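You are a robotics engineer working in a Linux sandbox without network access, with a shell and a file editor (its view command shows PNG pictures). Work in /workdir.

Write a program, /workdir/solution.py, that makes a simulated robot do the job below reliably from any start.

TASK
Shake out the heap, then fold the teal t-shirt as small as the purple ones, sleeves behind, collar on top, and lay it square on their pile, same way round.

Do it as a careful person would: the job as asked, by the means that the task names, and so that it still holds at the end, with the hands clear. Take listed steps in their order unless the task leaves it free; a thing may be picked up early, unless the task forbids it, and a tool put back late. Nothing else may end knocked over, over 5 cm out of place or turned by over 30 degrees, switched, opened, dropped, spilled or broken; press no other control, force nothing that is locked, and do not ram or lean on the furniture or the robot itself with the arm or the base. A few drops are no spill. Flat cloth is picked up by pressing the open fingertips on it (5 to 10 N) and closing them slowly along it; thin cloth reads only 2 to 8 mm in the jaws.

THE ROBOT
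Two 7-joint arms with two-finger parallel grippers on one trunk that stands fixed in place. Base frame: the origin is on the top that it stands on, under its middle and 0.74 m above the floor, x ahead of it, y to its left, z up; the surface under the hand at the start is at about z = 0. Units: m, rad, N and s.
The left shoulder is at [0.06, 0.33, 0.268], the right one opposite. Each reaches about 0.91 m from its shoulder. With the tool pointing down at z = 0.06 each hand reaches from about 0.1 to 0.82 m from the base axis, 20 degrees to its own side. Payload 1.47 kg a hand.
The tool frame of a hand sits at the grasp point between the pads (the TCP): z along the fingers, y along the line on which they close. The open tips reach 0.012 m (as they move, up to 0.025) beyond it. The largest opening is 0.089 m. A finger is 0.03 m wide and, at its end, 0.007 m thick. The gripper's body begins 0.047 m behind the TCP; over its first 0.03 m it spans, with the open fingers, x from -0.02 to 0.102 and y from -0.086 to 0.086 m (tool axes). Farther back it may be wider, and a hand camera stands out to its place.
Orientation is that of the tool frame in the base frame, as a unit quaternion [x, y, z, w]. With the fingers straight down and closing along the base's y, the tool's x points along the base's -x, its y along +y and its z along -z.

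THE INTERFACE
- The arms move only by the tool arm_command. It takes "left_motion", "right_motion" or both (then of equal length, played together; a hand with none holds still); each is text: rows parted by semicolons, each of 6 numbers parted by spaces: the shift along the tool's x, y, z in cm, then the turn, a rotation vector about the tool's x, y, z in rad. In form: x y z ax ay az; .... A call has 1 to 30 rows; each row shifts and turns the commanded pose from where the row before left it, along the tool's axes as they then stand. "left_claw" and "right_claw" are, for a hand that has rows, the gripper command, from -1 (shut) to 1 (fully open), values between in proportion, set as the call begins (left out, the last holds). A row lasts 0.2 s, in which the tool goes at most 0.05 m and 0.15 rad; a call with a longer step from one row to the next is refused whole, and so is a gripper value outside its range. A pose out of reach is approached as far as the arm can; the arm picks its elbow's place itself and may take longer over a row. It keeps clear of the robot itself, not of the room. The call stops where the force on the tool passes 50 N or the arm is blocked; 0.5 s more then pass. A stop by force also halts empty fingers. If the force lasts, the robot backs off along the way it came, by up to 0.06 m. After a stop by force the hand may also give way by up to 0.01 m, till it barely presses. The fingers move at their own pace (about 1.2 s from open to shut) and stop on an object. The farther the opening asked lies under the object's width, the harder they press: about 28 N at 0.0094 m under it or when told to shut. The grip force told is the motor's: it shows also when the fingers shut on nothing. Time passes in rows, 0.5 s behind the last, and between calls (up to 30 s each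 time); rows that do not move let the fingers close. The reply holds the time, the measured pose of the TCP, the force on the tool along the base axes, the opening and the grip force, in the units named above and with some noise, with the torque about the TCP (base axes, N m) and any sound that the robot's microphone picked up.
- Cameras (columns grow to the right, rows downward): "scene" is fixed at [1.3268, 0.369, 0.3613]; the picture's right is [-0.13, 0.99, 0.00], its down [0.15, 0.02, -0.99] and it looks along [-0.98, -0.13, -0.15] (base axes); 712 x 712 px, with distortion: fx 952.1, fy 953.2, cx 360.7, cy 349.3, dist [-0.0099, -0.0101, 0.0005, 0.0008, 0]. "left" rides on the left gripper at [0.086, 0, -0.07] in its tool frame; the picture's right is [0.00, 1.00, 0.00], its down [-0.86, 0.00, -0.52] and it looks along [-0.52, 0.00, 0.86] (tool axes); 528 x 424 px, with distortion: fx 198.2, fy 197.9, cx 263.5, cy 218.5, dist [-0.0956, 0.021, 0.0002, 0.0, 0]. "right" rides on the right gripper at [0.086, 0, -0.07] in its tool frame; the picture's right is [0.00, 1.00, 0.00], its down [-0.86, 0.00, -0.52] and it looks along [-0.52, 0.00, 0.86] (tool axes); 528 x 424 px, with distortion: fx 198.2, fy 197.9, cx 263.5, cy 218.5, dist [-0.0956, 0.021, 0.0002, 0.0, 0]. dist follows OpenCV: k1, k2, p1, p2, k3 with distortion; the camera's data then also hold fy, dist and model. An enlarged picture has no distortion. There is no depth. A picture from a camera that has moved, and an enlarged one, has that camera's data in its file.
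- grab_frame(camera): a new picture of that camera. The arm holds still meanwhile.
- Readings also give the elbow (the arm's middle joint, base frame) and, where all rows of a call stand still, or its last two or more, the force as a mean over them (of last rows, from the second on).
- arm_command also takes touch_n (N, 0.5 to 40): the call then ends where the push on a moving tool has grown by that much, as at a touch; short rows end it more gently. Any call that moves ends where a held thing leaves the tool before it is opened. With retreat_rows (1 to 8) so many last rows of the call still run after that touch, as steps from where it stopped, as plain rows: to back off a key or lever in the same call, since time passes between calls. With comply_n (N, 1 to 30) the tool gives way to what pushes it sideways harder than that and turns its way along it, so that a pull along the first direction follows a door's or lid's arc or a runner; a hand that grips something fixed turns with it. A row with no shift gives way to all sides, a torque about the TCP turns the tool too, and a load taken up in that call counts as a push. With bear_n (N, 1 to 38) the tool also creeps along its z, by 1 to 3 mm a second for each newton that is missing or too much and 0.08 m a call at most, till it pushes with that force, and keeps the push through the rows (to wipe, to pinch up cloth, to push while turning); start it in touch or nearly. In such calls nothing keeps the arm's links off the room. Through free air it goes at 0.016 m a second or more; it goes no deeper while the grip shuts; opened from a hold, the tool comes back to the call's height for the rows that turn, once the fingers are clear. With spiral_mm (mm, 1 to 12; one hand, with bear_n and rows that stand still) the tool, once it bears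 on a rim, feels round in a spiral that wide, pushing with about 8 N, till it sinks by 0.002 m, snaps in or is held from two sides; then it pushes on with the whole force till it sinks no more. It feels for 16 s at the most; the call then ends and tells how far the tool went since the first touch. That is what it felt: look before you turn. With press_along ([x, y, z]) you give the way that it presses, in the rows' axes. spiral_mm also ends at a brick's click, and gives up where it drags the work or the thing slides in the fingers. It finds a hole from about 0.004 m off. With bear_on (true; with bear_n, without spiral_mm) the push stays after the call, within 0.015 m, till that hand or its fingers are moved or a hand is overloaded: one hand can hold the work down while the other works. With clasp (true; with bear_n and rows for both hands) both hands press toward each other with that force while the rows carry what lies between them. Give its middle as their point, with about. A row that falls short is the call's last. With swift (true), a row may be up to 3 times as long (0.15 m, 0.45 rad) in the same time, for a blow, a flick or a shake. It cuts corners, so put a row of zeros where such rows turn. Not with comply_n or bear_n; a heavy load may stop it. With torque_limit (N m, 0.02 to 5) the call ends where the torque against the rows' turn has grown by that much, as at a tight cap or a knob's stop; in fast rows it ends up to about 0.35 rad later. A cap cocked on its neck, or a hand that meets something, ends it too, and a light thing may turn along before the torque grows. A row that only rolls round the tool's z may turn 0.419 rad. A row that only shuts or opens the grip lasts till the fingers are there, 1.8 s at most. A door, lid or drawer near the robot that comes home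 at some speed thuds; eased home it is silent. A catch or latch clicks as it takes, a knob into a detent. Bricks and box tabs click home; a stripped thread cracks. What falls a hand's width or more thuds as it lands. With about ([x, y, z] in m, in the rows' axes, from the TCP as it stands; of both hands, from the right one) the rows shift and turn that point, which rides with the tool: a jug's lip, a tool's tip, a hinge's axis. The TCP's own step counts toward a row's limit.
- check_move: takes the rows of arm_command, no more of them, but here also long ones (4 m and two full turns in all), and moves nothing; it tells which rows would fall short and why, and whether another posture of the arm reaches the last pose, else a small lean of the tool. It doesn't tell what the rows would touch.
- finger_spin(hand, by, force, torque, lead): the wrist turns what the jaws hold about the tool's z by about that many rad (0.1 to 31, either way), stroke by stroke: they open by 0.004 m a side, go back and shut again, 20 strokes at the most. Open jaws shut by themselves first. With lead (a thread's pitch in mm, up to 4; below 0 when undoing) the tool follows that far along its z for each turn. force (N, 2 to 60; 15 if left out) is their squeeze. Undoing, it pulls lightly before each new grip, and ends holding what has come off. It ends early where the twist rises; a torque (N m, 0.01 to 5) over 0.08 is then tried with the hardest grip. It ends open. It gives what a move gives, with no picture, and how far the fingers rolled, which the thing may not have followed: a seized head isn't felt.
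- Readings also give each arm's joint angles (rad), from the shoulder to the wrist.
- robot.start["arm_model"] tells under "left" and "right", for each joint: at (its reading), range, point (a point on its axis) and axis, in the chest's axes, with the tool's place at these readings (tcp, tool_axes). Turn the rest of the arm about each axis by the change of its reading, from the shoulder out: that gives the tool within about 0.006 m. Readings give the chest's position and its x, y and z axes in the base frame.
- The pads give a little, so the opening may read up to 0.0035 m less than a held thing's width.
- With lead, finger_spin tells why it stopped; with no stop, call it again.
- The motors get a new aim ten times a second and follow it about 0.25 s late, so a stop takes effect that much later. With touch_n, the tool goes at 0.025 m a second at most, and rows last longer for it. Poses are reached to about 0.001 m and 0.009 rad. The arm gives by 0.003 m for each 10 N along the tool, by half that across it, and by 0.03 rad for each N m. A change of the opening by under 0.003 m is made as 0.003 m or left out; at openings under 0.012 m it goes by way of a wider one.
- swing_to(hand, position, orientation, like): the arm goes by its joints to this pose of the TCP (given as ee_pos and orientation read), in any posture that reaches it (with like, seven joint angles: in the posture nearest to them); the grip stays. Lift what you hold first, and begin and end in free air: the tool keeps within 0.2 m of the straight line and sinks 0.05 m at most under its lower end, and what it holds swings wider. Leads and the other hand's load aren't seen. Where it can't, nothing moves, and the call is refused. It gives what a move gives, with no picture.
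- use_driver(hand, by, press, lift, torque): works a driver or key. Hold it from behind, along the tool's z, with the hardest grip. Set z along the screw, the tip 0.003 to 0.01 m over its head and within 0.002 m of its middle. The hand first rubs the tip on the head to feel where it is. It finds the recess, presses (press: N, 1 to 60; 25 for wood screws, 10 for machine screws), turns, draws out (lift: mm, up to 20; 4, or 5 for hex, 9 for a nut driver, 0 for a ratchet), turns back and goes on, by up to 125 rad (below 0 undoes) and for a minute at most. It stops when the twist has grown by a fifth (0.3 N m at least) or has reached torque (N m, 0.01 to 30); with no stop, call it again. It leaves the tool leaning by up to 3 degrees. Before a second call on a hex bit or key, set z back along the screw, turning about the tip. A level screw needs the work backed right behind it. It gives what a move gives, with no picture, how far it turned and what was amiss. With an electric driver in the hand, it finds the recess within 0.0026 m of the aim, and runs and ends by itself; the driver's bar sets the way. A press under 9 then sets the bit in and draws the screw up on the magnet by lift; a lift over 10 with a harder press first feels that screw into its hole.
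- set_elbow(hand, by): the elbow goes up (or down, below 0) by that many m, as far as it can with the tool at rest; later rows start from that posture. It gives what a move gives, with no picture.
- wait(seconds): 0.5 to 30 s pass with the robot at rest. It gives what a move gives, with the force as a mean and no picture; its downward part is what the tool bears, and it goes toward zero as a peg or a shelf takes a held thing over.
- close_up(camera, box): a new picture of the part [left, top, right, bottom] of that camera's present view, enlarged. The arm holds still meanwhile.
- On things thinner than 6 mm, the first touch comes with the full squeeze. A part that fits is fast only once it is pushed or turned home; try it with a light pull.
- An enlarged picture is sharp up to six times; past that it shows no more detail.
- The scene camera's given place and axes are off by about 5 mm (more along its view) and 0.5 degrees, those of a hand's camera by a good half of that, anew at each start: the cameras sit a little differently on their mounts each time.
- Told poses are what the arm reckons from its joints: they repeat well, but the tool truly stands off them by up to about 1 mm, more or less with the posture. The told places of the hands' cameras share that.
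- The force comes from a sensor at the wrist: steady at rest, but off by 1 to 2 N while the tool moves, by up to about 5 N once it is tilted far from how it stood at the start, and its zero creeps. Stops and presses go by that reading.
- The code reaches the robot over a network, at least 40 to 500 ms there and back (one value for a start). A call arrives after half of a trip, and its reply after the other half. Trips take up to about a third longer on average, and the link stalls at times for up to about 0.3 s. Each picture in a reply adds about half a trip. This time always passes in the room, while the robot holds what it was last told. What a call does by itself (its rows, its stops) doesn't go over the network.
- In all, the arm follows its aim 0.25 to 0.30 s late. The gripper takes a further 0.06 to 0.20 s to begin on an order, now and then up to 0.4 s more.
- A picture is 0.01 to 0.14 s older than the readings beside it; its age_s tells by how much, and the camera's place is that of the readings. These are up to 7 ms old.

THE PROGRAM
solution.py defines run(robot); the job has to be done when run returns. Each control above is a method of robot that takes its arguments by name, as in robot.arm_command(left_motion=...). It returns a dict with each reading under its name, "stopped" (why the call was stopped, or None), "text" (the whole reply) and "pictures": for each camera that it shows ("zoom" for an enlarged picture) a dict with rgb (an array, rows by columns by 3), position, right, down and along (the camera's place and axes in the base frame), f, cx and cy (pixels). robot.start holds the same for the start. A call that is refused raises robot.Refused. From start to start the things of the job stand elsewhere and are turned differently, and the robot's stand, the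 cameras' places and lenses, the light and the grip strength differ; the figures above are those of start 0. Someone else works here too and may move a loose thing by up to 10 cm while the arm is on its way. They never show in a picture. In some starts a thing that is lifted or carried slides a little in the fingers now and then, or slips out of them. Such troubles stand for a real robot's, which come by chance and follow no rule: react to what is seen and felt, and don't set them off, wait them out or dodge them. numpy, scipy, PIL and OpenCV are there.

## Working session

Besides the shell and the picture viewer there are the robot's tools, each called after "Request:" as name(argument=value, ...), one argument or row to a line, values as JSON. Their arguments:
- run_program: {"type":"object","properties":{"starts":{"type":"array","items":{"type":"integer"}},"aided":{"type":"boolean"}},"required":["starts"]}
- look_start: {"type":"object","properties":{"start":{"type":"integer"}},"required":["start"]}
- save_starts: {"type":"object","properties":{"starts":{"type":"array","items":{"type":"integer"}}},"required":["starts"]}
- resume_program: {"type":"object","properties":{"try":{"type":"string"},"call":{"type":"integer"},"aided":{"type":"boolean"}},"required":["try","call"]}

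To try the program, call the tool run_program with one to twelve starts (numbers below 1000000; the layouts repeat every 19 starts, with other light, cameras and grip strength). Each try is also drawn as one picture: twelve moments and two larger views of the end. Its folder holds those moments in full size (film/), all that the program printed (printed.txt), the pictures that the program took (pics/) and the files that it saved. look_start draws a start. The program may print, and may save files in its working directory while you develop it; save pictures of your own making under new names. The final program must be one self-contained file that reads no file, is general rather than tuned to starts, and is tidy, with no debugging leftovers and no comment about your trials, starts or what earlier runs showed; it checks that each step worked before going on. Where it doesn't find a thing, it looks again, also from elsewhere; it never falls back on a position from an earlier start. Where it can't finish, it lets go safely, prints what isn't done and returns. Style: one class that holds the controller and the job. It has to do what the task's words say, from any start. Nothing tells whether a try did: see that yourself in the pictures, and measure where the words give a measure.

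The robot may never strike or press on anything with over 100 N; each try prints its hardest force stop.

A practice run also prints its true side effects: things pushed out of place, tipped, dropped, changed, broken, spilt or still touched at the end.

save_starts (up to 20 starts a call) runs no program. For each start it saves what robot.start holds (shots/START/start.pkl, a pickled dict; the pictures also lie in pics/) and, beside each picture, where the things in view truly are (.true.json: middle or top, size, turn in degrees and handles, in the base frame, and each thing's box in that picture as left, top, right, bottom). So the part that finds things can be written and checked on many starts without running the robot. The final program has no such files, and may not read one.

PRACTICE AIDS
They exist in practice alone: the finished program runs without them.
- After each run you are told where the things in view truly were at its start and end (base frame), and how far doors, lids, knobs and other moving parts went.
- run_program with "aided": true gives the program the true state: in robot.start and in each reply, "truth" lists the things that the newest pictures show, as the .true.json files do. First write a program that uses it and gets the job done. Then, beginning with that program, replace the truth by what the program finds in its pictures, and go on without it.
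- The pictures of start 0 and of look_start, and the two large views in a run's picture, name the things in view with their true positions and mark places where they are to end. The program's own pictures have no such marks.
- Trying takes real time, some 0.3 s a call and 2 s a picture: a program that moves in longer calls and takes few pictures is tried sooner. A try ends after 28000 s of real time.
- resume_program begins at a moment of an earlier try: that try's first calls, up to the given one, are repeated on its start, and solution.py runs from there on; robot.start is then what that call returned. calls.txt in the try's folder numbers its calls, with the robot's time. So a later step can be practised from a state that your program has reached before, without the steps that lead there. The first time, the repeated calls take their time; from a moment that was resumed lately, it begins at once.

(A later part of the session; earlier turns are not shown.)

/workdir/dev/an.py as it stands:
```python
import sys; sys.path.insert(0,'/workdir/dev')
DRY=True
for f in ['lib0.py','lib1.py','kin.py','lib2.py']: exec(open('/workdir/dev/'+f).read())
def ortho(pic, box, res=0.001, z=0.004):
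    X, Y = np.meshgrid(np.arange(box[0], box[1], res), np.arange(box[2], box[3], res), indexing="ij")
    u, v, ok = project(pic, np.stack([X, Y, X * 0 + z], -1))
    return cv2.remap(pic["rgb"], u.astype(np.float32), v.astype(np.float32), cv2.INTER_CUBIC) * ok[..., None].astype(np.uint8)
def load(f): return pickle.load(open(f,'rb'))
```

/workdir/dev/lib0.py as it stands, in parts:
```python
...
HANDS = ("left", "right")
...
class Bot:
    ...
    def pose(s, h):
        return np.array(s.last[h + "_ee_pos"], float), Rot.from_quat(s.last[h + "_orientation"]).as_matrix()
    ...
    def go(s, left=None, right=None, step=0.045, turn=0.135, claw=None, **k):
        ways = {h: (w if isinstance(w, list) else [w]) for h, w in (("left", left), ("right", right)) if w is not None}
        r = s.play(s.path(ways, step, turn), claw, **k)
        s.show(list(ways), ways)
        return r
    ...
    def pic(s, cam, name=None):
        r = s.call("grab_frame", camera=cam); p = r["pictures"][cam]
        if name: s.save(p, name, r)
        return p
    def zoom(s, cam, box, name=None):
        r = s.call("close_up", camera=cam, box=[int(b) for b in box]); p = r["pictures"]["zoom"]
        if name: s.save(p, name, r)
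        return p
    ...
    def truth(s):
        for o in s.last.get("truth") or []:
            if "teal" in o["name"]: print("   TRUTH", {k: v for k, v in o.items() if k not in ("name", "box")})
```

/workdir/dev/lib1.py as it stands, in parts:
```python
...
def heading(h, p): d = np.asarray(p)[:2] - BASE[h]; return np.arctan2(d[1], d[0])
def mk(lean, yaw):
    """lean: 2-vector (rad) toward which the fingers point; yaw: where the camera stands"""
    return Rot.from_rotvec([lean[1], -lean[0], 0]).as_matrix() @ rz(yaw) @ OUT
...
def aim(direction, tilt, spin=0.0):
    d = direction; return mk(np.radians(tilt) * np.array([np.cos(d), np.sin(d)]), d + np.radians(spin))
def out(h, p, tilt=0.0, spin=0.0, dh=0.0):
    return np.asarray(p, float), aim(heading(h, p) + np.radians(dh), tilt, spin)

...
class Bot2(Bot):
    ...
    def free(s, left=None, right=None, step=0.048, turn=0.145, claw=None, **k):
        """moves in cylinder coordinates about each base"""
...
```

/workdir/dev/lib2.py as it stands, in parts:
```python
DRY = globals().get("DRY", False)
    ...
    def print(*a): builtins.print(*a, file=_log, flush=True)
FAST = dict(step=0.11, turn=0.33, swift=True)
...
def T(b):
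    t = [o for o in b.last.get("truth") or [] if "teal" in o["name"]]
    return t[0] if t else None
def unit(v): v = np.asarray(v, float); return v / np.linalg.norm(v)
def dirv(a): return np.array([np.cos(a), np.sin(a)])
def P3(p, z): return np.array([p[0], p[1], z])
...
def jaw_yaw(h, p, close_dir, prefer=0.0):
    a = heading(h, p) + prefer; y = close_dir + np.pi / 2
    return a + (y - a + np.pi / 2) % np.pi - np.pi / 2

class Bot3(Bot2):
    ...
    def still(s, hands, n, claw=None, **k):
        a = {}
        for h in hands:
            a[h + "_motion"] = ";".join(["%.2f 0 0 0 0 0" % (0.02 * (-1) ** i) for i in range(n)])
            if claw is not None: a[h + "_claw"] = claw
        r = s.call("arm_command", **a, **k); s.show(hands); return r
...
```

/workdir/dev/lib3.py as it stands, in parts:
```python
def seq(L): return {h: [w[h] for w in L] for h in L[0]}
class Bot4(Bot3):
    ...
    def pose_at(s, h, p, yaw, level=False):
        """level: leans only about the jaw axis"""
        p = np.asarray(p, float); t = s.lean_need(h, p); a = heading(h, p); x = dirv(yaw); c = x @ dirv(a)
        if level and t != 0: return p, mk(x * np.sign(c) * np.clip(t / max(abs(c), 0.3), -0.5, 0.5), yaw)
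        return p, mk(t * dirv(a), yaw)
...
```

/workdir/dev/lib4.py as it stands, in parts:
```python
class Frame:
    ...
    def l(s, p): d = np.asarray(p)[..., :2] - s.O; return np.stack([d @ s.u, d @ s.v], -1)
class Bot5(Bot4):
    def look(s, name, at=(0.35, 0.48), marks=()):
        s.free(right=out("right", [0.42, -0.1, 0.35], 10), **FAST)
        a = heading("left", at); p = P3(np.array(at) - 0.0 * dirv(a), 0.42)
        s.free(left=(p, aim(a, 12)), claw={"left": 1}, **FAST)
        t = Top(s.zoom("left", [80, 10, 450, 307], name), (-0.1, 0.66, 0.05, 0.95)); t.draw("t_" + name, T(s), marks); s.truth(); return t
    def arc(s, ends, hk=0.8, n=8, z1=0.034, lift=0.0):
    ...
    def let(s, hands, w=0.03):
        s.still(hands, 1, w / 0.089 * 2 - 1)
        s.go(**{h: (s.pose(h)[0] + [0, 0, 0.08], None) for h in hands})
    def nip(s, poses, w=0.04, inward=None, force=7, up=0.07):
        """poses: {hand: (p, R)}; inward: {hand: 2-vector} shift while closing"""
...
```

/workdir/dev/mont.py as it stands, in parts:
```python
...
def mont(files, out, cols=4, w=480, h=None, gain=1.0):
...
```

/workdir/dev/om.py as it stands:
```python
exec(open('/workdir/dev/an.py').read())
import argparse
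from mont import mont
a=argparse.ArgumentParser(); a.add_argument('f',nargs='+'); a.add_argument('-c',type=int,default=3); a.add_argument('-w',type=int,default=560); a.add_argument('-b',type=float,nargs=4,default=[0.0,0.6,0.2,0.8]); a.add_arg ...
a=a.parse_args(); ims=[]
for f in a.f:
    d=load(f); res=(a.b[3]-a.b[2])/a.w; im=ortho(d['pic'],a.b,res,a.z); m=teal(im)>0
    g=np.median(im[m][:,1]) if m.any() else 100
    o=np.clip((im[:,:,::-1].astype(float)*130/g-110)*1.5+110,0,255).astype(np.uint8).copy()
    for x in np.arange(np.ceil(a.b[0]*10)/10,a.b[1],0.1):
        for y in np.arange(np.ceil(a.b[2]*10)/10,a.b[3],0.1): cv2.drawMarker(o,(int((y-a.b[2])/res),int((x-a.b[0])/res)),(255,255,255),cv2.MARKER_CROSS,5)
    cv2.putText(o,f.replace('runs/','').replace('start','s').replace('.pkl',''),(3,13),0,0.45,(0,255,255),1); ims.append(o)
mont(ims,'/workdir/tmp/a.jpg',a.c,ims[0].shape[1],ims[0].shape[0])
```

View /workdir/tmp/a.jpg

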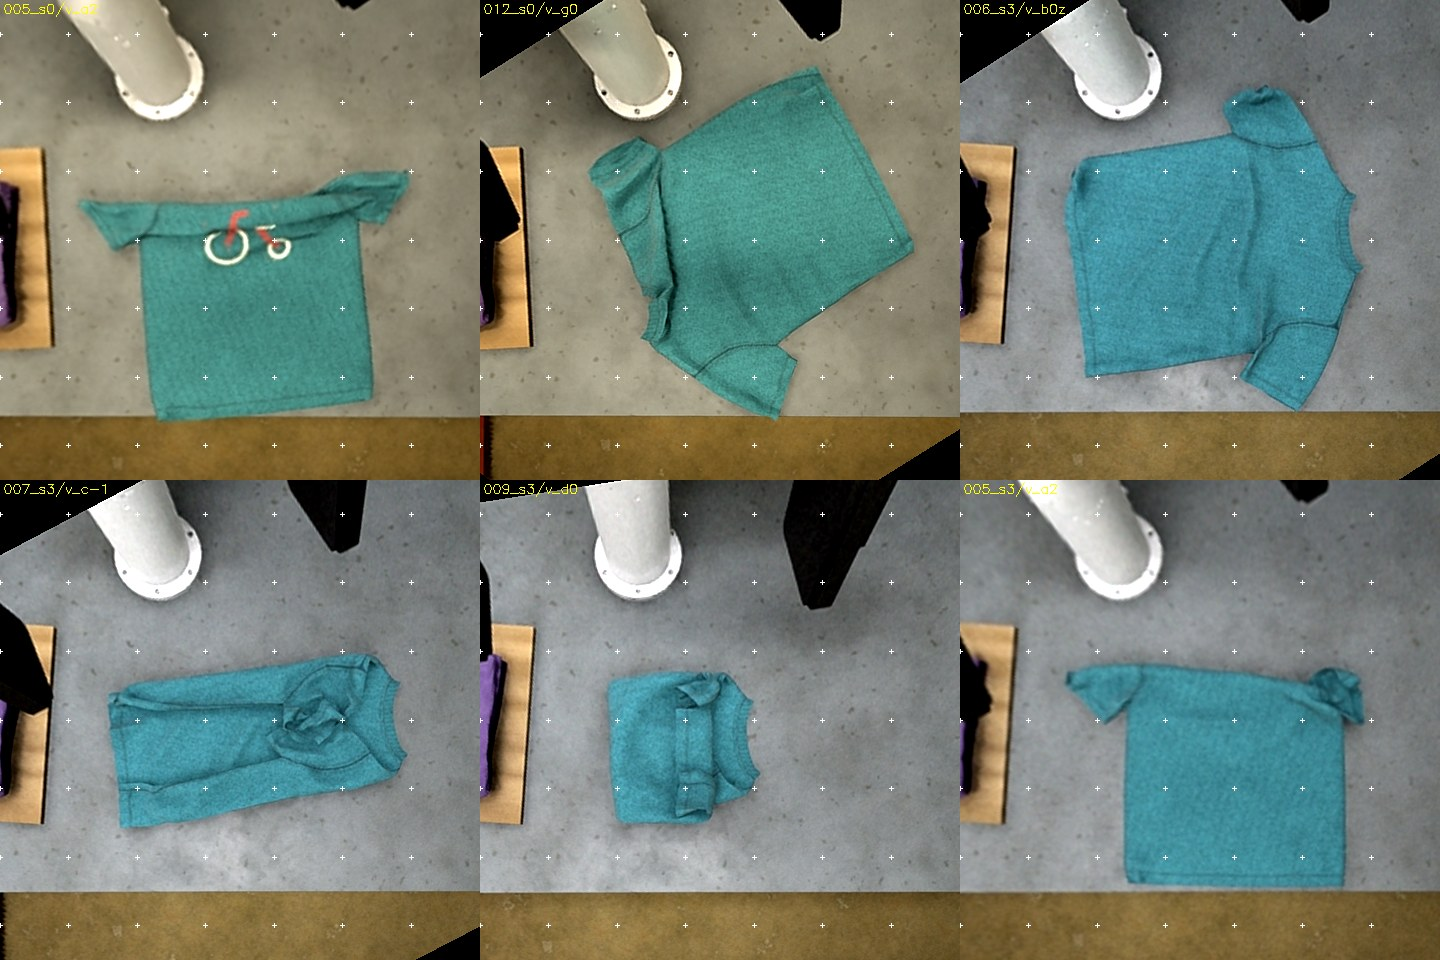

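```bash
cd /workdir; cat runs/009_start3/log.txt | tail -30; tail -8 runs/009_start3/calls.txt | cut -c1-200; python3 -c "
import json
for t in json.load(open('shots/3/pics/000_scene.true.json'))['things']: print(t)
"; python3 dev/om.py runs/009_start3/v_d0.pkl -c 1 -w 800 -b 0.15 0.6 0.1 0.6 -z 0.015
```

```text
#1 t=159.0 rt=1.2/1 l p=[0.33  0.449 0.251] F=[ 0.   0.1 -0.1] w=0.0396 q=[-0.06 -0.66 -0.29  2.52 -0.18  1.26  0.88]
#1 t=159.0 rt=1.2/1 r p=[0.451 0.049 0.251] F=[-0.5  0.1  0.2] w=0.0400 q=[ 0.94  0.24 -0.19  1.68  0.05  1.22 -0.03]
#2 t=160.8 rt=0.9/2 l p=[0.262 0.279 0.102] F=[ 0.2 -0.1 -0.3] w=0.0356 q=[ 0.08 -0.91  0.02  3.13  0.24  0.89  1.64]
#2 t=160.8 rt=0.9/2 r p=[0.447 0.29  0.1  ] F=[-0.6  0.3 -0.7] w=0.0360 q=[ 0.89  0.88  0.1   1.2   0.22  0.83 -0.89]
#3 t=164.0 rt=5.6/8 l p=[0.262 0.279 0.032] F=[ 0.  -0.8  1.4] w=0.0360 q=[ 0.86 -0.87 -1.31  3.12 -1.15  0.74  2.44]
#3 t=164.0 rt=5.6/8 r p=[0.451 0.292 0.033] F=[-0.7  0.6  0.6] w=0.0360 q=[ 0.89  1.    0.11  1.19  0.22  0.71 -0.91]
#4 t=165.4 rt=5.0/13 l p=[0.263 0.278 0.03 ] F=[0.3 0.1 5. ] w=0.0360 q=[ 0.87 -0.86 -1.32  3.12 -1.16  0.72  2.45]
#4 t=165.4 rt=5.0/13 r p=[0.452 0.295 0.032] F=[-1.3 -0.9  5.5] w=0.0364 q=[ 0.89  1.01  0.11  1.17  0.22  0.72 -0.91]
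#5 t=167.3 rt=8.0/21 l p=[0.281 0.281 0.03 ] F=[ 0.1 -0.8  8.5] w=0.0048 q=[ 0.97 -0.8  -1.36  3.05 -1.14  0.68  2.46]
#5 t=167.3 rt=8.0/21 r p=[0.435 0.294 0.032] F=[ 0.1 -0.7  6. ] w=0.0024 q=[ 0.9   0.96  0.12  1.27  0.22  0.66 -0.9 ]
   TRUTH {'centre': [0.324, 0.482, 0.007], 'corners': [[0.45, 0.281, 0.001], [0.385, 0.673, 0.007], [0.216, 0.653, 0.008], [0.281, 0.256, 0.003]], 'top_z': 0.038, 'own_corners': [[0.408, 0.276, 0.011], [0.283, 0.269, 0.019], [0.288, 0.571, 0.025], [0.326, 0.564, 0.019]], 'lies_open': 0.54, 'neck': [0.299, 0.675, 0.002]}
#6 t=170.4 rt=10.6/31 l p=[0.301 0.119 0.123] F=[0. 0. 0.] w=0.0048 q=[ 1.52 -0.68 -0.95  2.79 -0.63  0.75  2.82]
#6 t=170.4 rt=10.6/31 r p=[0.455 0.127 0.12 ] F=[-0.9  0.6 -0.2] w=0.0024 q=[ 0.64  0.44  0.16  1.86  0.33  0.67 -1.16] SHORT 0.006
   TRUTH {'centre': [0.348, 0.298, 0.024], 'corners': [[0.462, 0.11, 0.083], [0.397, 0.496, 0.005], [0.242, 0.467, 0.009], [0.299, 0.096, 0.084]], 'top_z': 0.121, 'own_corners': [[0.439, 0.111, 0.067], [0.304, 0.107, 0.112], [0.313, 0.384, 0.025], [0.352, 0.376, 0.019]], 'lies_open': 0.5, 'neck': [0.326, 0.489, 0.002]}
#7 t=174.2 rt=15.0/46 l p=[0.263 0.413 0.069] F=[ 0.3 -0.2 -0.4] w=0.0048 q=[ 0.53 -1.4  -1.34  2.94 -1.15  1.38  2.01] SHORT 0.029
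#7 t=174.2 rt=15.0/46 r p=[0.421 0.397 0.094] F=[-0.6  0.9  0.1] w=0.0024 q=[ 1.01  1.42  0.16  0.31  0.17  1.04 -0.75] SHORT 0.063
#8 t=176.7 rt=8.8/55 l p=[0.263 0.413 0.069] F=[ 0.3  0.1 -0.3] w=0.0296 q=[ 0.53 -1.4  -1.34  2.94 -1.15  1.38  2.01]
#8 t=176.7 rt=8.8/55 r p=[0.422 0.396 0.095] F=[-0.7  0.5  0. ] w=0.0304 q=[ 1.02  1.43  0.16  0.28  0.17  1.06 -0.74]
#9 t=178.2 rt=4.2/59 l p=[0.262 0.413 0.149] F=[ 0.1 -0.1 -0.5] w=0.0296 q=[ 0.58 -1.46 -1.01  2.84 -0.84  1.55  2.03]
#9 t=178.2 rt=4.2/59 r p=[0.421 0.395 0.135] F=[-0.7  0.3 -0.3] w=0.0304 q=[ 0.99  1.3   0.2   0.42  0.13  1.05 -0.73] SHORT 0.040
#10 t=181.1 rt=2.9/62 r p=[ 0.42  -0.1    0.349] F=[-0.3 -0.1  0. ] w=0.0304 q=[ 0.45 -0.33  0.1   2.07  0.04  1.21 -0.03]
#11 t=183.1 rt=1.0/63 l p=[0.379 0.379 0.42 ] F=[-0.4  0.3  0.1] w=0.0888 q=[ 1.39 -1.13 -0.6   2.03 -0.8   1.94  0.86]
#12 pic d0 rt=1.1 (425, 528, 3)
   TRUTH {'centre': [0.339, 0.377, 0.015], 'corners': [[0.443, 0.298, 0.015], [0.411, 0.486, 0.008], [0.241, 0.468, 0.006], [0.248, 0.29, 0.015]], 'top_z': 0.065, 'own_corners': [[0.396, 0.391, 0.03], [0.294, 0.417, 0.043], [0.314, 0.392, 0.022], [0.351, 0.378, 0.017]], 'lies_open': 0.28, 'neck': [0.326, 0.489, 0.002]}
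74 167.3 s arm_command
75 170.4 s arm_command
76 174.2 s arm_command
77 176.7 s arm_command
78 178.2 s arm_command
79 181.1 s arm_command
80 183.1 s arm_command
81 183.5 s close_up
{'name': 'teal painting t-shirt', 'centre': [0.324, 0.404, 0.032], 'corners': [[0.429, 0.4, 0.009], [0.336, 0.511, 0.006], [0.219, 0.442, 0.002], [0.335, 0.309, 0.009]], 'top_z': 0.12, 'own_corners': [[0.391, 0.403, 0.002], [0.337, 0.4, 0.001], [0.281, 0.498, 0.001], [0.382, 0.323, 0.001]], 'lies_open': 0.2, 'neck': [0.229, 0.426, 0.002], 'box': [362, 459, 636, 666]}
{'name': 'folded purple t-shirt', 'centre': [0.305, 0.047, 0.04], 'size': [0.189, 0.229, 0.021], 'yaw': 87.0, 'tilt': 0, 'foot_top_z': [0.03, 0.051], 'box': [1, 451, 271, 555]}
{'name': 'folded purple t-shirt', 'centre': [0.295, 0.046, 0.019], 'size': [0.189, 0.229, 0.021], 'yaw': 85.0, 'tilt': 0, 'foot_top_z': [0.007, 0.031], 'box': [3, 491, 270, 574]}
{'name': 't-shirt board', 'centre': [0.299, 0.042, 0.005], 'size': [0.25, 0.29, 0.009], 'yaw': 86.0, 'tilt': 0, 'foot_top_z': [0.0, 0.009], 'box': [-5, 481, 324, 624]}
```

View /workdir/tmp/a.jpg

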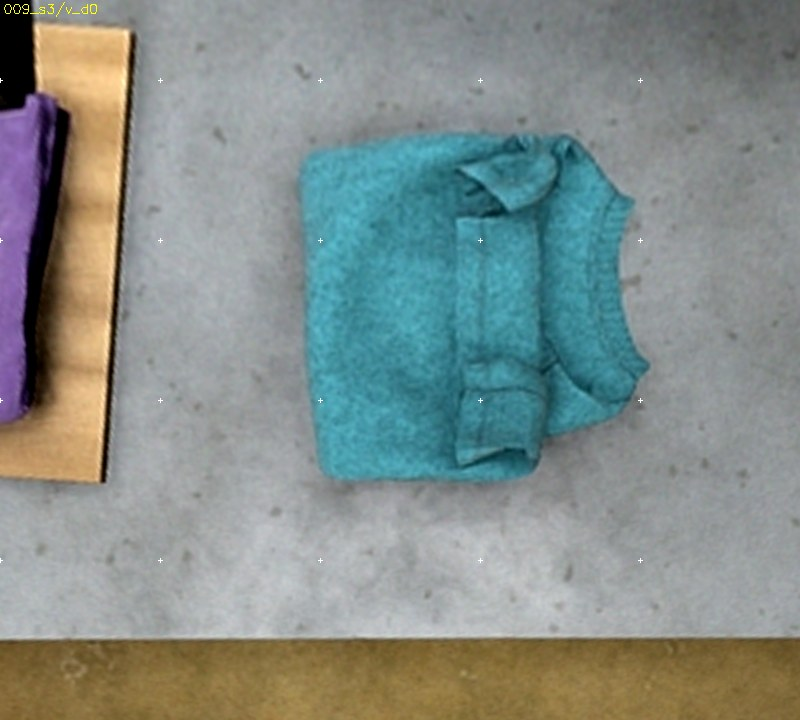

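```bash
cd /workdir/dev; cat > e11.py <<'EOF'
@guard
def run(robot):
    b = Bot5(robot)
    h = "left"; w = 0.045; v = dirv(np.radians(88))
    b.nip({h: (P3([0.345, 0.297], 0.031), mk(np.zeros(2), np.radians(-2)))}, w, {h: v * w / 2})
    b.truth()
    p = b.pose(h)[0]; y0 = np.radians(-2)
    b.go(left=[(p + [0, 0.03, 0.06], None), (p + [0, 0.1, 0.16], None), (p + [0, 0.12, 0.3], None)])
    b.truth()
    C = np.array([0.305, 0.047]); a = dirv(np.radians(-3)); y1 = np.radians(-93)
    def at(s, z, t): return P3(C + s * a, z), mk(-a * np.radians(t), y1)
    b.free(right=out("right", [0.4, -0.3, 0.35], 10), **FAST)
    b.go(left=[(P3([0.33, 0.25], 0.33), mk(np.zeros(2), np.radians(-45))), at(-0.12, 0.33, 0)])
    b.pic("scene", "hang")
    b.go(left=[at(-0.13, 0.24, 0), at(-0.06, 0.18, 10), at(0.02, 0.12, 25), at(0.085, 0.08, 35)])
    b.pic("scene", "laid")
    b.still([h], 2, 0.03 / 0.089 * 2 - 1)
    b.go(left=[at(0.12, 0.11, 35), at(0.13, 0.2, 20)])
    b.free(left=out("left", [0.4, 0.4, 0.35], 10), **FAST)
    hd = heading("right", C)
    b.free(right=(P3(C, 0.36), aim(hd, 12)), claw={"right": 1}, **FAST)
    b.zoom("right", [110, 20, 420, 290], "end"); b.truth()
    b.zoom("scene", [0, 330, 400, 650], "ends")
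EOF
./mk.sh lib1.py kin.py lib2.py lib3.py lib4.py e11.py; python3 fake.py 3 runs/009_start3/v_d0.pkl 2>&1 | grep -v TRUTH | cut -c1-170
```

```text
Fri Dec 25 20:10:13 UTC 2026
      [left rows 4 minelbowx 0.01 err 0.000 dq 0.25 elbow [0.07 0.62 0.34] wrist [0.31 0.36 0.35]] 
#1 t=184.5 rt=0.0/0 l p=[0.345 0.297 0.101] F=[-0.4  0.3  0.1] w=0.0888 q=[ 1.41 -1.37 -1.26  2.73 -1.21  1.51  0.99]
      [left rows 2 minelbowx 0.02 err 0.000 dq 0.14 elbow [0.07 0.62 0.33] wrist [0.31 0.36 0.28]] 
#2 t=185.6 rt=0.0/0 l p=[0.345 0.297 0.031] F=[-0.4  0.3  0.1] w=0.0888 q=[ 1.44 -1.35 -1.53  2.77 -1.46  1.38  1.02]
      [left rows 2 minelbowx 0.02 err 0.000 dq 0.00 elbow [0.07 0.62 0.33] wrist [0.31 0.36 0.28]] 
#3 t=186.7 rt=0.0/0 l p=[0.345 0.297 0.031] F=[-0.4  0.3  0.1] w=0.0888 q=[ 1.44 -1.35 -1.53  2.77 -1.46  1.38  1.02]
      [left rows 5 minelbowx -0.00 err 0.000 dq 0.03 elbow [0.05 0.62 0.33] wrist [0.3  0.38 0.28]] 
#4 t=188.3 rt=0.0/0 l p=[0.346 0.319 0.031] F=[-0.4  0.3  0.1] w=0.0888 q=[ 1.36 -1.36 -1.53  2.77 -1.46  1.39  0.95]
      [left rows 9 minelbowx -0.07 err 0.000 dq 0.12 elbow [-0.    0.59  0.4 ] wrist [0.28 0.48 0.58]] 
#5 t=190.8 rt=0.0/0 l p=[0.346 0.439 0.331] F=[-0.4  0.3  0.1] w=0.0888 q=[ 1.19 -1.23 -0.76  2.19 -0.77  1.94  0.51]
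      [right rows 2 minelbowx -0.10 err 0.000 dq 0.15 elbow [-0.06 -0.36  0.54] wrist [ 0.28 -0.32  0.58]] !!!!
#6 t=191.8 rt=0.0/0 r p=[ 0.4  -0.3   0.35] F=[-0.4  0.   0.1] w=0.0304 q=[ 0.22 -0.62 -0.1   2.28 -0.07  1.3   0.06]
      [left rows 13 minelbowx -0.03 err 0.000 dq 0.09 elbow [0.19 0.47 0.5 ] wrist [0.19 0.13 0.58]] 
#7 t=195.1 rt=0.0/0 l p=[0.185 0.053 0.33 ] F=[-0.4  0.3  0.1] w=0.0888 q=[ 2.14 -0.83 -0.64  2.26 -0.46  1.6   0.04]
#8 pic hang rt=0.0 (712, 712, 3)
      [left rows 11 minelbowx 0.17 err 0.000 dq 0.19 elbow [0.32 0.38 0.41] wrist [0.5  0.1  0.31]] 
#9 t=197.9 rt=0.0/0 l p=[0.39  0.043 0.08 ] F=[-0.4  0.3  0.1] w=0.0888 q=[ 2.76 -1.   -1.93  1.8  -0.49  1.46 -0.58]
#10 pic laid rt=0.0 (712, 712, 3)
      [left rows 2 minelbowx 0.29 err 0.000 dq 0.00 elbow [0.32 0.38 0.41] wrist [0.5  0.1  0.31]] 
#11 t=199.0 rt=0.0/0 l p=[0.39  0.043 0.08 ] F=[-0.4  0.3  0.1] w=0.0888 q=[ 2.76 -1.   -1.93  1.8  -0.49  1.46 -0.58]
      [left rows 5 minelbowx 0.24 err 0.000 dq 0.09 elbow [0.27 0.38 0.47] wrist [0.48 0.1  0.45]] 
#12 t=200.6 rt=0.0/0 l p=[0.435 0.04  0.2  ] F=[-0.4  0.3  0.1] w=0.0888 q=[ 2.67 -0.77 -1.75  1.72 -0.48  1.53 -0.59]
      [left rows 6 minelbowx -0.09 err 0.000 dq 0.40 elbow [-0.04  0.49  0.5 ] wrist [0.29 0.42 0.58]] 
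#13 t=202.5 rt=0.0/0 l p=[0.4  0.4  0.35] F=[-0.4  0.3  0.1] w=0.0888 q=[ 0.83 -0.84 -0.65  2.24 -0.56  1.47  0.53]
      [right rows 4 minelbowx -0.08 err 0.000 dq 0.11 elbow [ 0.02 -0.34  0.56] wrist [ 0.23 -0.06  0.59]] 
#14 t=203.9 rt=0.0/0 r p=[0.305 0.047 0.36 ] F=[-0.4  0.   0.1] w=0.0304 q=[ 0.65 -0.28  0.29  2.    0.1   1.2  -0.08]
#15 pic end rt=0.0 (424, 528, 3)
#16 pic ends rt=0.0 (712, 712, 3)
```

Request:
resume_program(
  try="009_start3",
  call=81,
  aided=true,
)

```text
start 3: the program ran to its end; ended at 212 s after 16 calls; force stops 0; side effects: none; picture: runs/013_start3/film.png
truly, at the start (base frame, m): teal painting t-shirt middle [0.324, 0.404, 0.032], its own corners (two of the hem, then the upper outer ends) [[0.391, 0.403, 0.002], [0.337, 0.4, 0.001], [0.281, 0.498, 0.001], [0.382, 0.323, 0.001]], the middle of its top edge [0.229, 0.426, 0.002], 20% lying open; folded purple t-shirt middle [0.305, 0.047, 0.04], turned 87.0 degrees; folded purple t-shirt middle [0.295, 0.046, 0.019], turned 85.0 degrees; t-shirt board middle [0.299, 0.042, 0.005], turned 86.0 degrees
truly, at the end (base frame, m): teal painting t-shirt middle [0.294, 0.056, 0.071], its own corners (two of the hem, then the upper outer ends) [[0.225, -0.006, 0.052], [0.216, 0.128, 0.059], [0.286, 0.082, 0.063], [0.304, 0.05, 0.064]], the middle of its top edge [0.227, 0.078, 0.052], 27% lying open; folded purple t-shirt middle [0.305, 0.047, 0.04], turned 87.0 degrees; folded purple t-shirt middle [0.295, 0.046, 0.019], turned 85.0 degrees; t-shirt board middle [0.299, 0.042, 0.005], turned 86.0 degrees
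```

View /workdir/runs/013_start3/film.png

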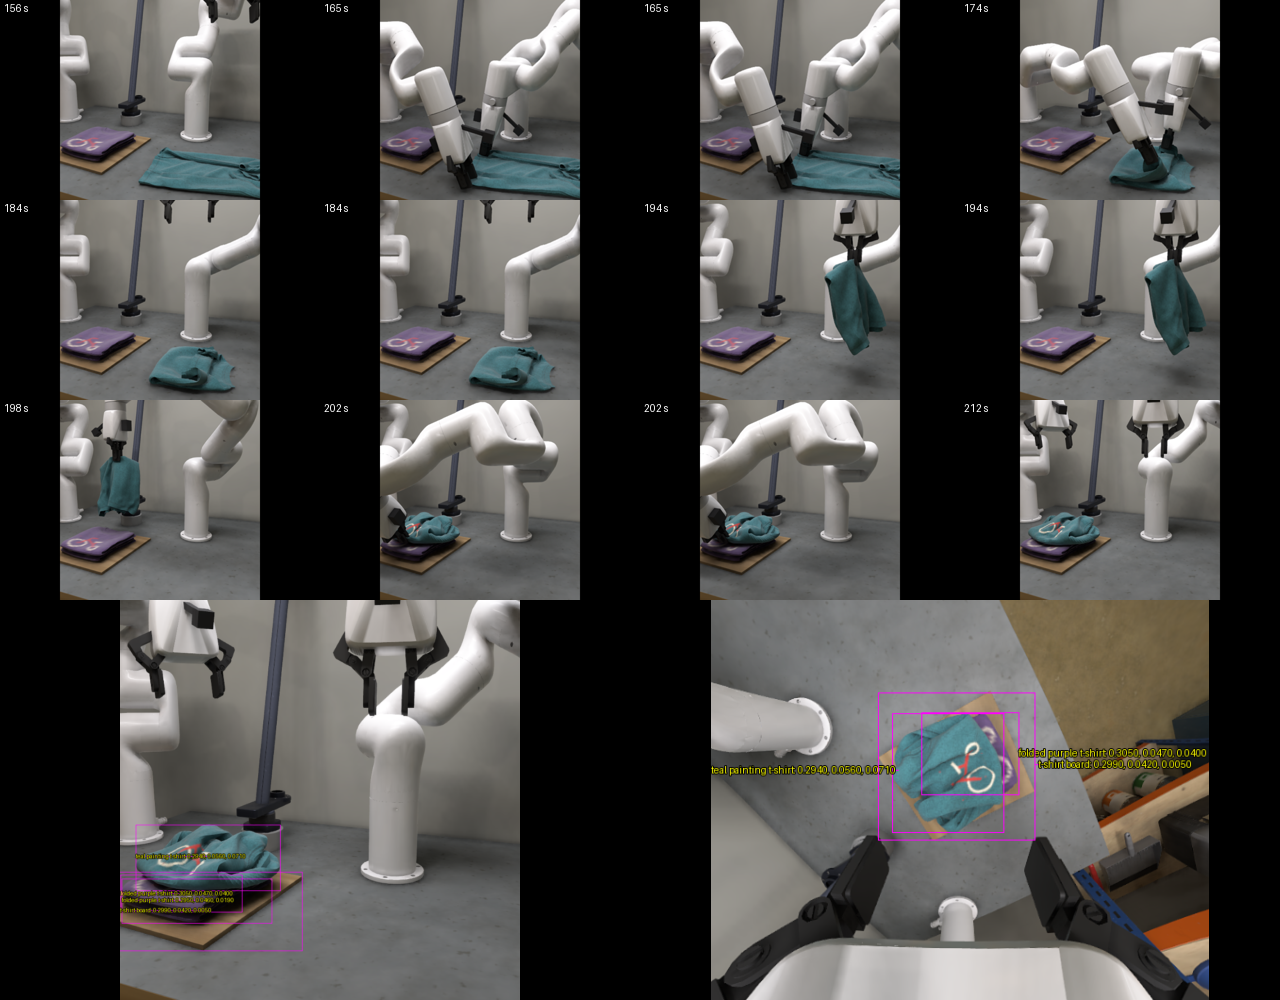

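```bash
cd /workdir; cat runs/013_start3/log.txt | cut -c1-330; cat > dev/pk.py <<'EOF'
exec(open('/workdir/dev/an.py').read())
import argparse
from mont import mont
a=argparse.ArgumentParser(); a.add_argument('f',nargs='+'); a.add_argument('-c',type=int,default=2); a.add_argument('-w',type=int,default=600); a.add_argument('-H',type=int,default=480)
a=a.parse_args(); ims=[]
for f in a.f:
    f,*crop=f.split(':'); im=load(f)['pic']['rgb'][:,:,::-1].copy()
    if crop: l,t,r,b=map(int,crop[0].split(',')); im=im[t:b,l:r].copy()
    g=np.percentile(im,95); im=np.clip(255*(im/max(g,1))**0.8,0,255).astype(np.uint8)
    k=min(a.w/im.shape[1],a.H/im.shape[0]); im=cv2.resize(im,None,fx=k,fy=k,interpolation=cv2.INTER_CUBIC if k>1 else cv2.INTER_AREA)
    o=np.zeros((a.H,a.w,3),np.uint8); o[:im.shape[0],:im.shape[1]]=im[:a.H,:a.w]
    cv2.putText(o,f.replace('runs/','').replace('start','s').replace('.pkl',''),(3,13),0,0.45,(0,255,255),1); ims.append(o)
mont(ims,'/workdir/tmp/a.jpg',a.c,a.w,a.H)
EOF
python3 dev/pk.py runs/013_start3/v_hang.pkl:0,150,450,600 runs/013_start3/v_laid.pkl:0,250,400,650 runs/013_start3/v_end.pkl runs/013_start3/v_ends.pkl
```

```text
#1 t=185.4 rt=1.1/1 l p=[0.344 0.298 0.1  ] F=[0.4 0.  0.3] w=0.0444 q=[ 1.41 -1.36 -1.26  2.73 -1.2   1.5   0.99]
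#2 t=186.8 rt=2.6/4 l p=[0.346 0.297 0.031] F=[0.  0.3 1.6] w=0.0448 q=[ 1.44 -1.35 -1.53  2.77 -1.46  1.37  1.02]
#3 t=188.1 rt=6.0/10 l p=[0.346 0.296 0.03 ] F=[-0.5  0.1  4.1] w=0.0448 q=[ 1.44 -1.35 -1.54  2.77 -1.46  1.37  1.02]
#4 t=190.0 rt=9.9/20 l p=[0.347 0.318 0.031] F=[ 0.  -1.7  6.4] w=0.0052 q=[ 1.36 -1.34 -1.53  2.77 -1.45  1.37  0.94]
   TRUTH {'centre': [0.34, 0.377, 0.014], 'corners': [[0.441, 0.303, 0.017], [0.411, 0.486, 0.008], [0.241, 0.468, 0.006], [0.26, 0.286, 0.012]], 'top_z': 0.067, 'own_corners': [[0.395, 0.389, 0.029], [0.302, 0.415, 0.037], [0.317, 0.389, 0.023], [0.351, 0.377, 0.018]], 'lies_open': 0.26, 'neck': [0.326, 0.489, 0.002]}
#5 t=192.8 rt=12.4/32 l p=[0.346 0.439 0.329] F=[ 0.1  0.2 -0.7] w=0.0048 q=[ 1.18 -1.23 -0.76  2.2  -0.77  1.93  0.51]
   TRUTH {'centre': [0.34, 0.435, 0.219], 'corners': [[0.421, 0.463, 0.142], [0.323, 0.518, 0.148], [0.266, 0.417, 0.187], [0.408, 0.38, 0.281]], 'top_z': 0.321, 'own_corners': [[0.403, 0.449, 0.095], [0.277, 0.438, 0.103], [0.313, 0.47, 0.22], [0.347, 0.467, 0.238]], 'lies_open': 0.11, 'neck': [0.314, 0.471, 0.122]}
#6 t=194.1 rt=4.6/37 r p=[ 0.399 -0.3    0.35 ] F=[-0.5  0.   0.1] w=0.0304 q=[ 0.21 -0.62 -0.09  2.29 -0.06  1.29  0.06]
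#7 t=197.7 rt=15.1/52 l p=[0.184 0.054 0.329] F=[-0.2  0.1 -0.6] w=0.0044 q=[ 2.13 -0.83 -0.64  2.26 -0.45  1.6   0.04]
#8 pic hang rt=2.8 (712, 712, 3)
#9 t=201.2 rt=18.1/73 l p=[0.39  0.043 0.08 ] F=[-0.2  0.   2.4] w=0.0048 q=[ 2.75 -1.03 -1.91  1.79 -0.52  1.48 -0.57]
#10 pic laid rt=4.3 (712, 712, 3)
#11 t=203.6 rt=9.8/87 l p=[0.39  0.043 0.08 ] F=[ 0.5 -1.   0.8] w=0.0296 q=[ 2.75 -1.03 -1.91  1.79 -0.52  1.48 -0.57]
#12 t=205.5 rt=6.3/93 l p=[0.434 0.041 0.199] F=[0.5 0.  0.1] w=0.0300 q=[ 2.66 -0.8  -1.71  1.73 -0.52  1.54 -0.55]
#13 t=207.6 rt=1.4/94 l p=[0.401 0.4   0.35 ] F=[-0.5  0.   0.4] w=0.0300 q=[ 0.9  -0.87 -0.69  2.22 -0.6   1.51  0.58]
#14 t=210.2 rt=1.8/96 r p=[0.305 0.046 0.361] F=[-0.3 -0.1  0.1] w=0.0888 q=[ 0.62 -0.29  0.32  2.    0.11  1.21 -0.09]
#15 pic end rt=1.2 (425, 528, 3)
   TRUTH {'centre': [0.294, 0.056, 0.071], 'corners': [[0.381, 0.138, 0.079], [0.209, 0.148, 0.054], [0.221, -0.045, 0.065], [0.348, -0.053, 0.059]], 'top_z': 0.113, 'own_corners': [[0.225, -0.006, 0.052], [0.216, 0.128, 0.059], [0.286, 0.082, 0.063], [0.304, 0.05, 0.064]], 'lies_open': 0.27, 'neck': [0.227, 0.078, 0.052]}
#16 pic ends rt=1.7 (712, 712, 3)
```

View /workdir/tmp/a.jpg

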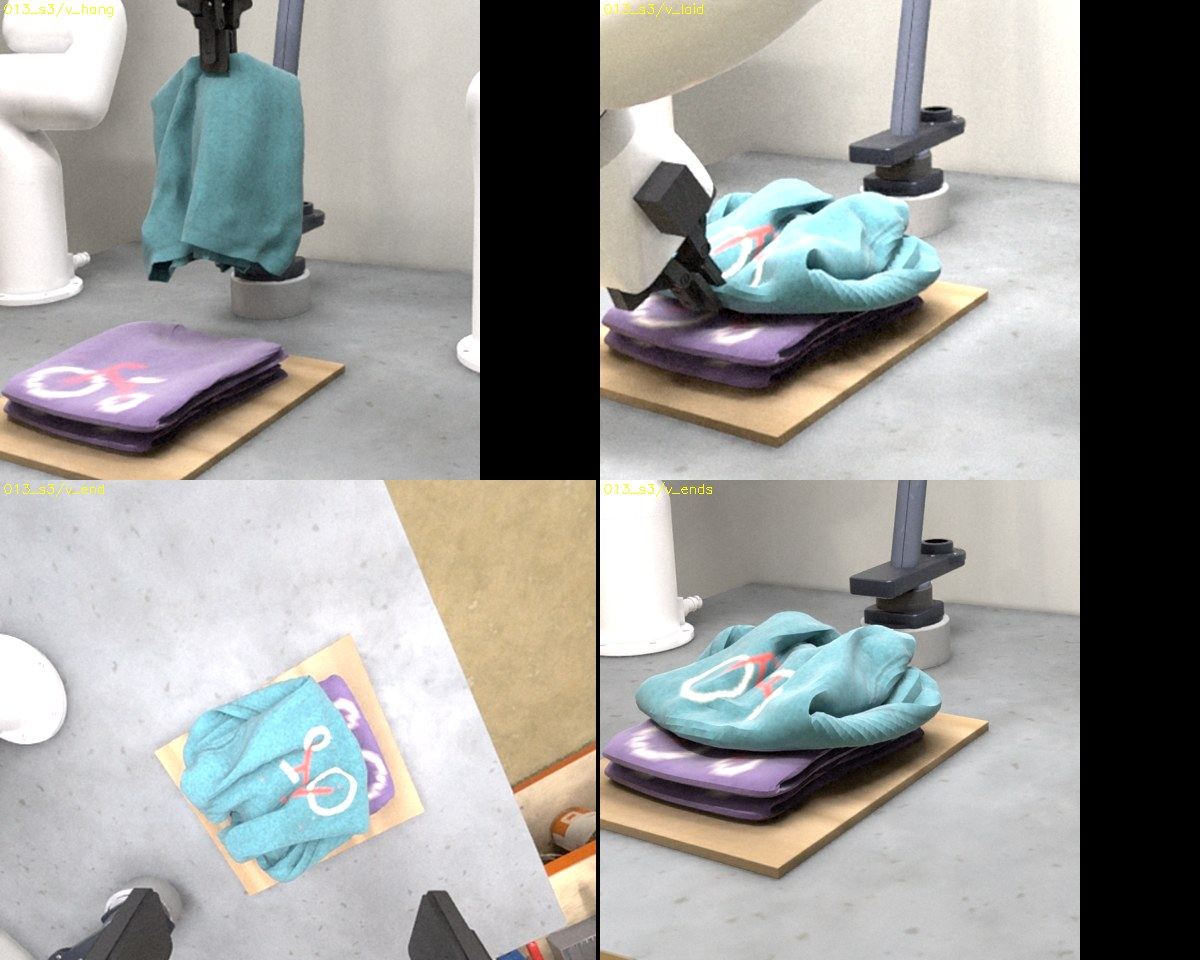

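```bash
cd /workdir; ls runs/010_start3 runs/008_start3; cat dev/e8.py dev/e9.py; python3 dev/om.py runs/010_start3/v_*.pkl runs/011_start3/v_f0.pkl runs/007_start3/v_c1.pkl runs/007_start3/v_c-1.pkl -c 3 -w 480 -b 0.05 0.6 0.2 0.75
```

```text
runs/008_start3:
calls.txt
film
film.png
log.txt
pics
printed.txt
solution.py

runs/010_start3:
calls.txt
film
film.png
log.txt
pics
printed.txt
solution.py
t_e0.png
t_e1.png
t_e2.png
v_e0.pkl
v_e1.pkl
v_e2.pkl
@guard
def run(robot):
    b = Bot5(robot)
    F = Frame([0.339, 0.264], np.radians(97)); w = 0.036
    def carry(p, q, sg, lift=0.012):
        cd = F.th - np.pi / 2
        pose = b.pose_at("left", P3(p, 0.031), jaw_yaw("left", p, cd, -0.3), True)
        b.nip({"left": pose}, w, {"left": -sg * F.u * w / 2})
        b.arc({"left": q}, lift=lift, z1=0.036)
        b.let(["left"])
    carry(F.w(0.16, 0.02), F.w(0.19 - 0.142, 0.02), 1)
    b.look("e0")
    carry(F.w(0.228, 0.275), F.w(0.19 - 0.21, 0.275), 1)
    b.look("e1")
    carry(F.w(-0.222, 0.29), F.w(-0.19 + 0.204, 0.29), -1)
    b.look("e2")
@guard
def run(robot):
    b = Bot5(robot)
    F = Frame([0.358, 0.267], np.radians(97.5))
    C = F.w(0, 0.21)
    b.slide("left", F.w(0, 0.175), F.th - np.pi / 2, C, np.array([0.335, 0.48]), np.radians(-137))
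    b.look("f0")
```

View /workdir/tmp/a.jpg

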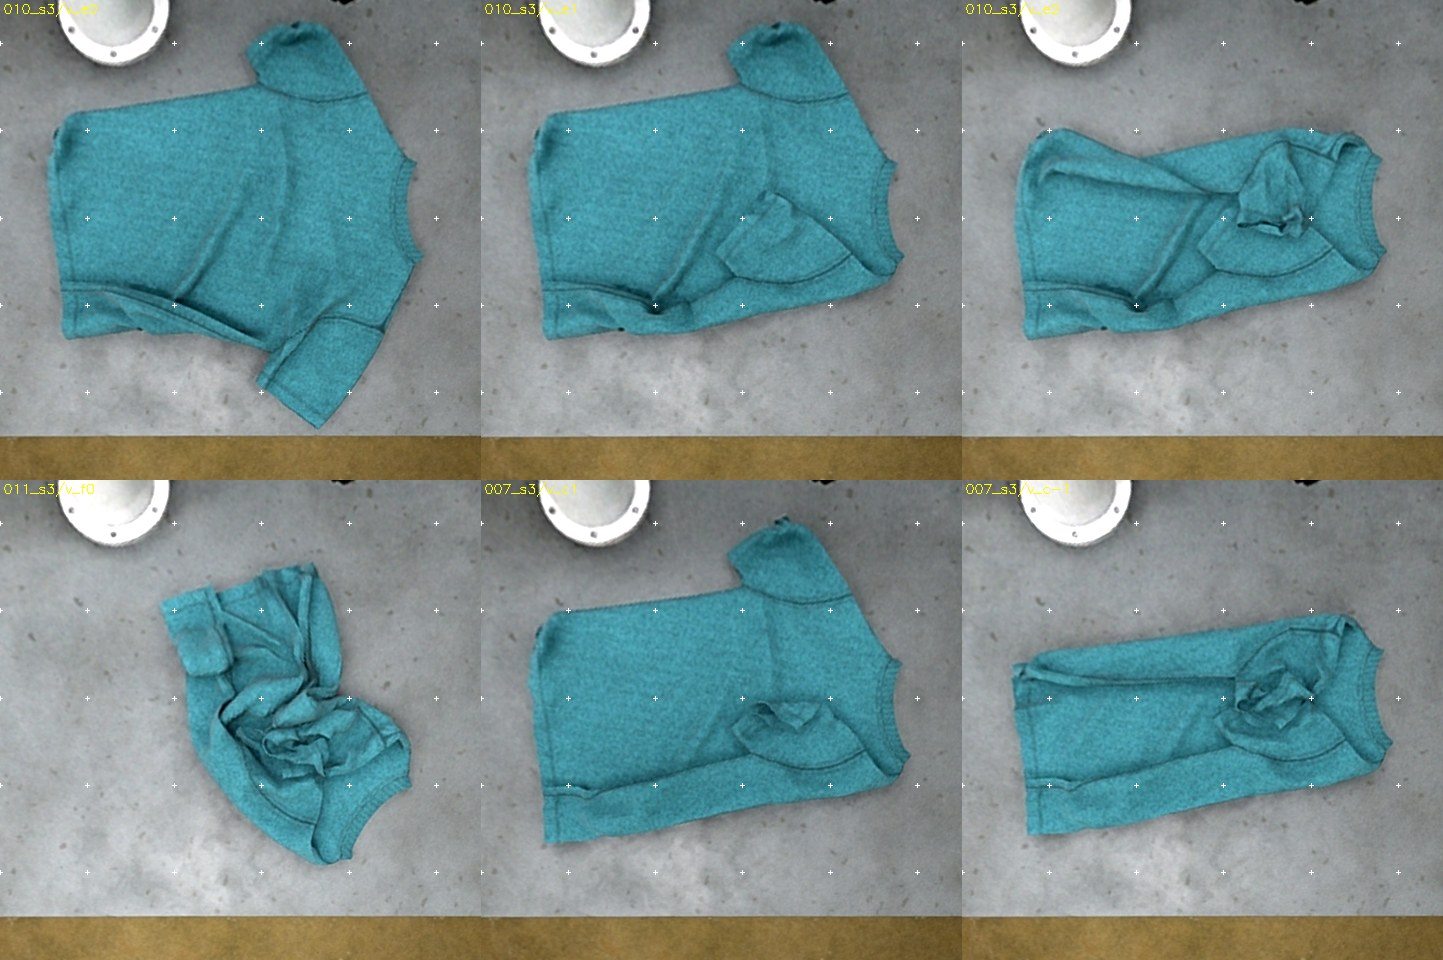

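```bash
cd /workdir/dev; cat >> lib4.py <<'EOF'
    def carry(s, h, p, q, w=0.036, lift=0.012, prefer=0.0, inward=None):
        d = unit(q - p) if inward is None else inward
        s.nip({h: s.pose_at(h, P3(p, 0.031), jaw_yaw(h, p, np.arctan2(d[1], d[0]), prefer), True)}, w, {h: d * w / 2})
        s.arc({h: q}, lift=lift, z1=0.036)
        s.let([h])
def PILE(b):
    t = max([o for o in b.last["truth"] if "purple" in o["name"]], key=lambda o: o["centre"][2])
    return np.array(t["centre"][:2]), np.radians(t["yaw"] - 90)
EOF
cat > e12.py <<'EOF'
@guard
def run(robot):
    b = Bot5(robot)
    F = Frame([0.184, 0.643], np.radians(-56)); w = 0.036
    C, pa = np.array([0.32, 0.047]), np.radians(YAW - 90)
    cd = F.th - np.pi / 2
    b.free(left=out("left", [0.2, 0.62, 0.25], 0, 0), **FAST)
    pr, pl = F.w(0.185, 0.325), F.w(0.143, 0.022)
    b.nip({"right": b.pose_at("right", P3(pr, 0.031), jaw_yaw("right", pr, cd, 0.3), True), "left": b.pose_at("left", P3(pl, 0.031), jaw_yaw("left", pl, cd), True)}, w, {h: -F.u * w / 2 for h in HANDS})
    b.go(right=(P3(F.w(0.222, 0.33), 0.04), None), left=(P3(F.w(0.14, 0.018), 0.04), None)); b.truth()
    b.arc({"right": F.w(0.19 - 0.222, 0.315), "left": F.w(0.19 - 0.14, 0.02)}, lift=0.01)
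    b.let(HANDS)
    b.look("h0", at=(0.33, 0.48))
    b.carry("left", F.w(-0.218, 0.275), F.w(-0.19 + 0.2, 0.275), prefer=-0.3)
    b.look("h1", at=(0.33, 0.48))
    oc = F.l(np.array(T(b)["own_corners"])) if not DRY else np.array([[-0.14, 0.01]] * 4)
    u = oc[:2, 0].min(); print("hem corner", oc[:2])
    b.carry("left", F.w(min(u, -0.11), 0.022), F.w(-0.05, 0.022))
    b.look("h2", at=(0.33, 0.48))
    w = 0.04; sp = 0.078
    pr, pl = F.w(sp, 0.395), F.w(-sp, 0.395)
    R0 = {"left": mk(np.zeros(2), F.th + np.pi / 2), "right": mk(-dirv(F.th - np.pi / 2) * np.radians(15), F.th - np.pi / 2 + 2 * np.pi * 0)}
    b.free(left=(P3(pl, 0.2), R0["left"]), right=out("right", [0.35, 0.05, 0.25], 0, 100), claw={"left": -0.1, "right": -0.1}, **FAST)
    b.nip({"left": (P3(pl, 0.031), R0["left"]), "right": (P3(pr, 0.031), R0["right"])}, w, {h: -F.v * w / 2 for h in HANDS})
    b.truth()
    def both(mid, a, z, t=0.0, out=10):
        v = dirv(a); u = dirv(a - np.pi / 2)
        return {"left": (P3(mid - sp * u, z), mk(v * np.radians(t), a + np.pi / 2)), "right": (P3(mid + sp * u, z), mk(v * np.radians(t) - u * np.radians(out), a - np.pi / 2))}
    m0 = F.w(0, 0.375); A = dirv(pa)
    b.go(**seq([both(m0, F.th + 0.05, 0.12, 0, 15), both(m0 - 0.04 * F.v, F.th + 0.2, 0.3), both(m0 - 0.06 * F.v, F.th + 0.4, 0.5)]))
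    b.pic("scene", "hang0"); b.truth()
    def at(s, H, t=0): return both(C + s * A, pa, 0.063 + H, t)
    b.go(**at(-0.11, 0.43))
    b.pic("scene", "hang1"); b.truth()
    b.go(**seq([at(-0.11, 0.385), at(-0.03, 0.35), at(0.08, 0.27), at(0.17, 0.19)]))
    b.pic("scene", "hang2"); b.truth()
    b.go(**seq([at(0.09, 0.19), at(0.0, 0.15, -10), at(-0.06, 0.09, -20), at(-0.09, 0.04, -25)]))
    b.pic("scene", "hang3"); b.truth()
    b.still(HANDS, 2, 0.03 / 0.089 * 2 - 1)
    b.go(**seq([at(-0.1, 0.07, -25), at(-0.09, 0.2, 0)]))
    b.free(left=out("left", [0.4, 0.4, 0.35], 10), **FAST)
    b.free(right=(P3(C, 0.36), aim(heading("right", C), 12)), claw={"right": 1}, **FAST)
    b.zoom("right", [160, 50, 380, 250], "end"); b.truth()
    b.zoom("scene", [0, 350, 360, 620], "ends")
EOF
python3 -c "
import json
for t in json.load(open('/workdir/shots/0/pics/000_scene.true.json'))['things'][1:]: print(t)
"
```

```text
{'name': 'folded purple t-shirt', 'centre': [0.32, 0.047, 0.04], 'size': [0.189, 0.229, 0.021], 'yaw': 95.0, 'tilt': 0, 'foot_top_z': [0.03, 0.051], 'box': [88, 471, 281, 538]}
{'name': 'folded purple t-shirt', 'centre': [0.308, 0.04, 0.019], 'size': [0.189, 0.229, 0.021], 'yaw': 92.0, 'tilt': 0, 'foot_top_z': [0.007, 0.031], 'box': [82, 493, 279, 556]}
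{'name': 't-shirt board', 'centre': [0.315, 0.042, 0.005], 'size': [0.25, 0.29, 0.009], 'yaw': 93.0, 'tilt': 0, 'foot_top_z': [0.0, 0.009], 'box': [27, 488, 312, 583]}
```

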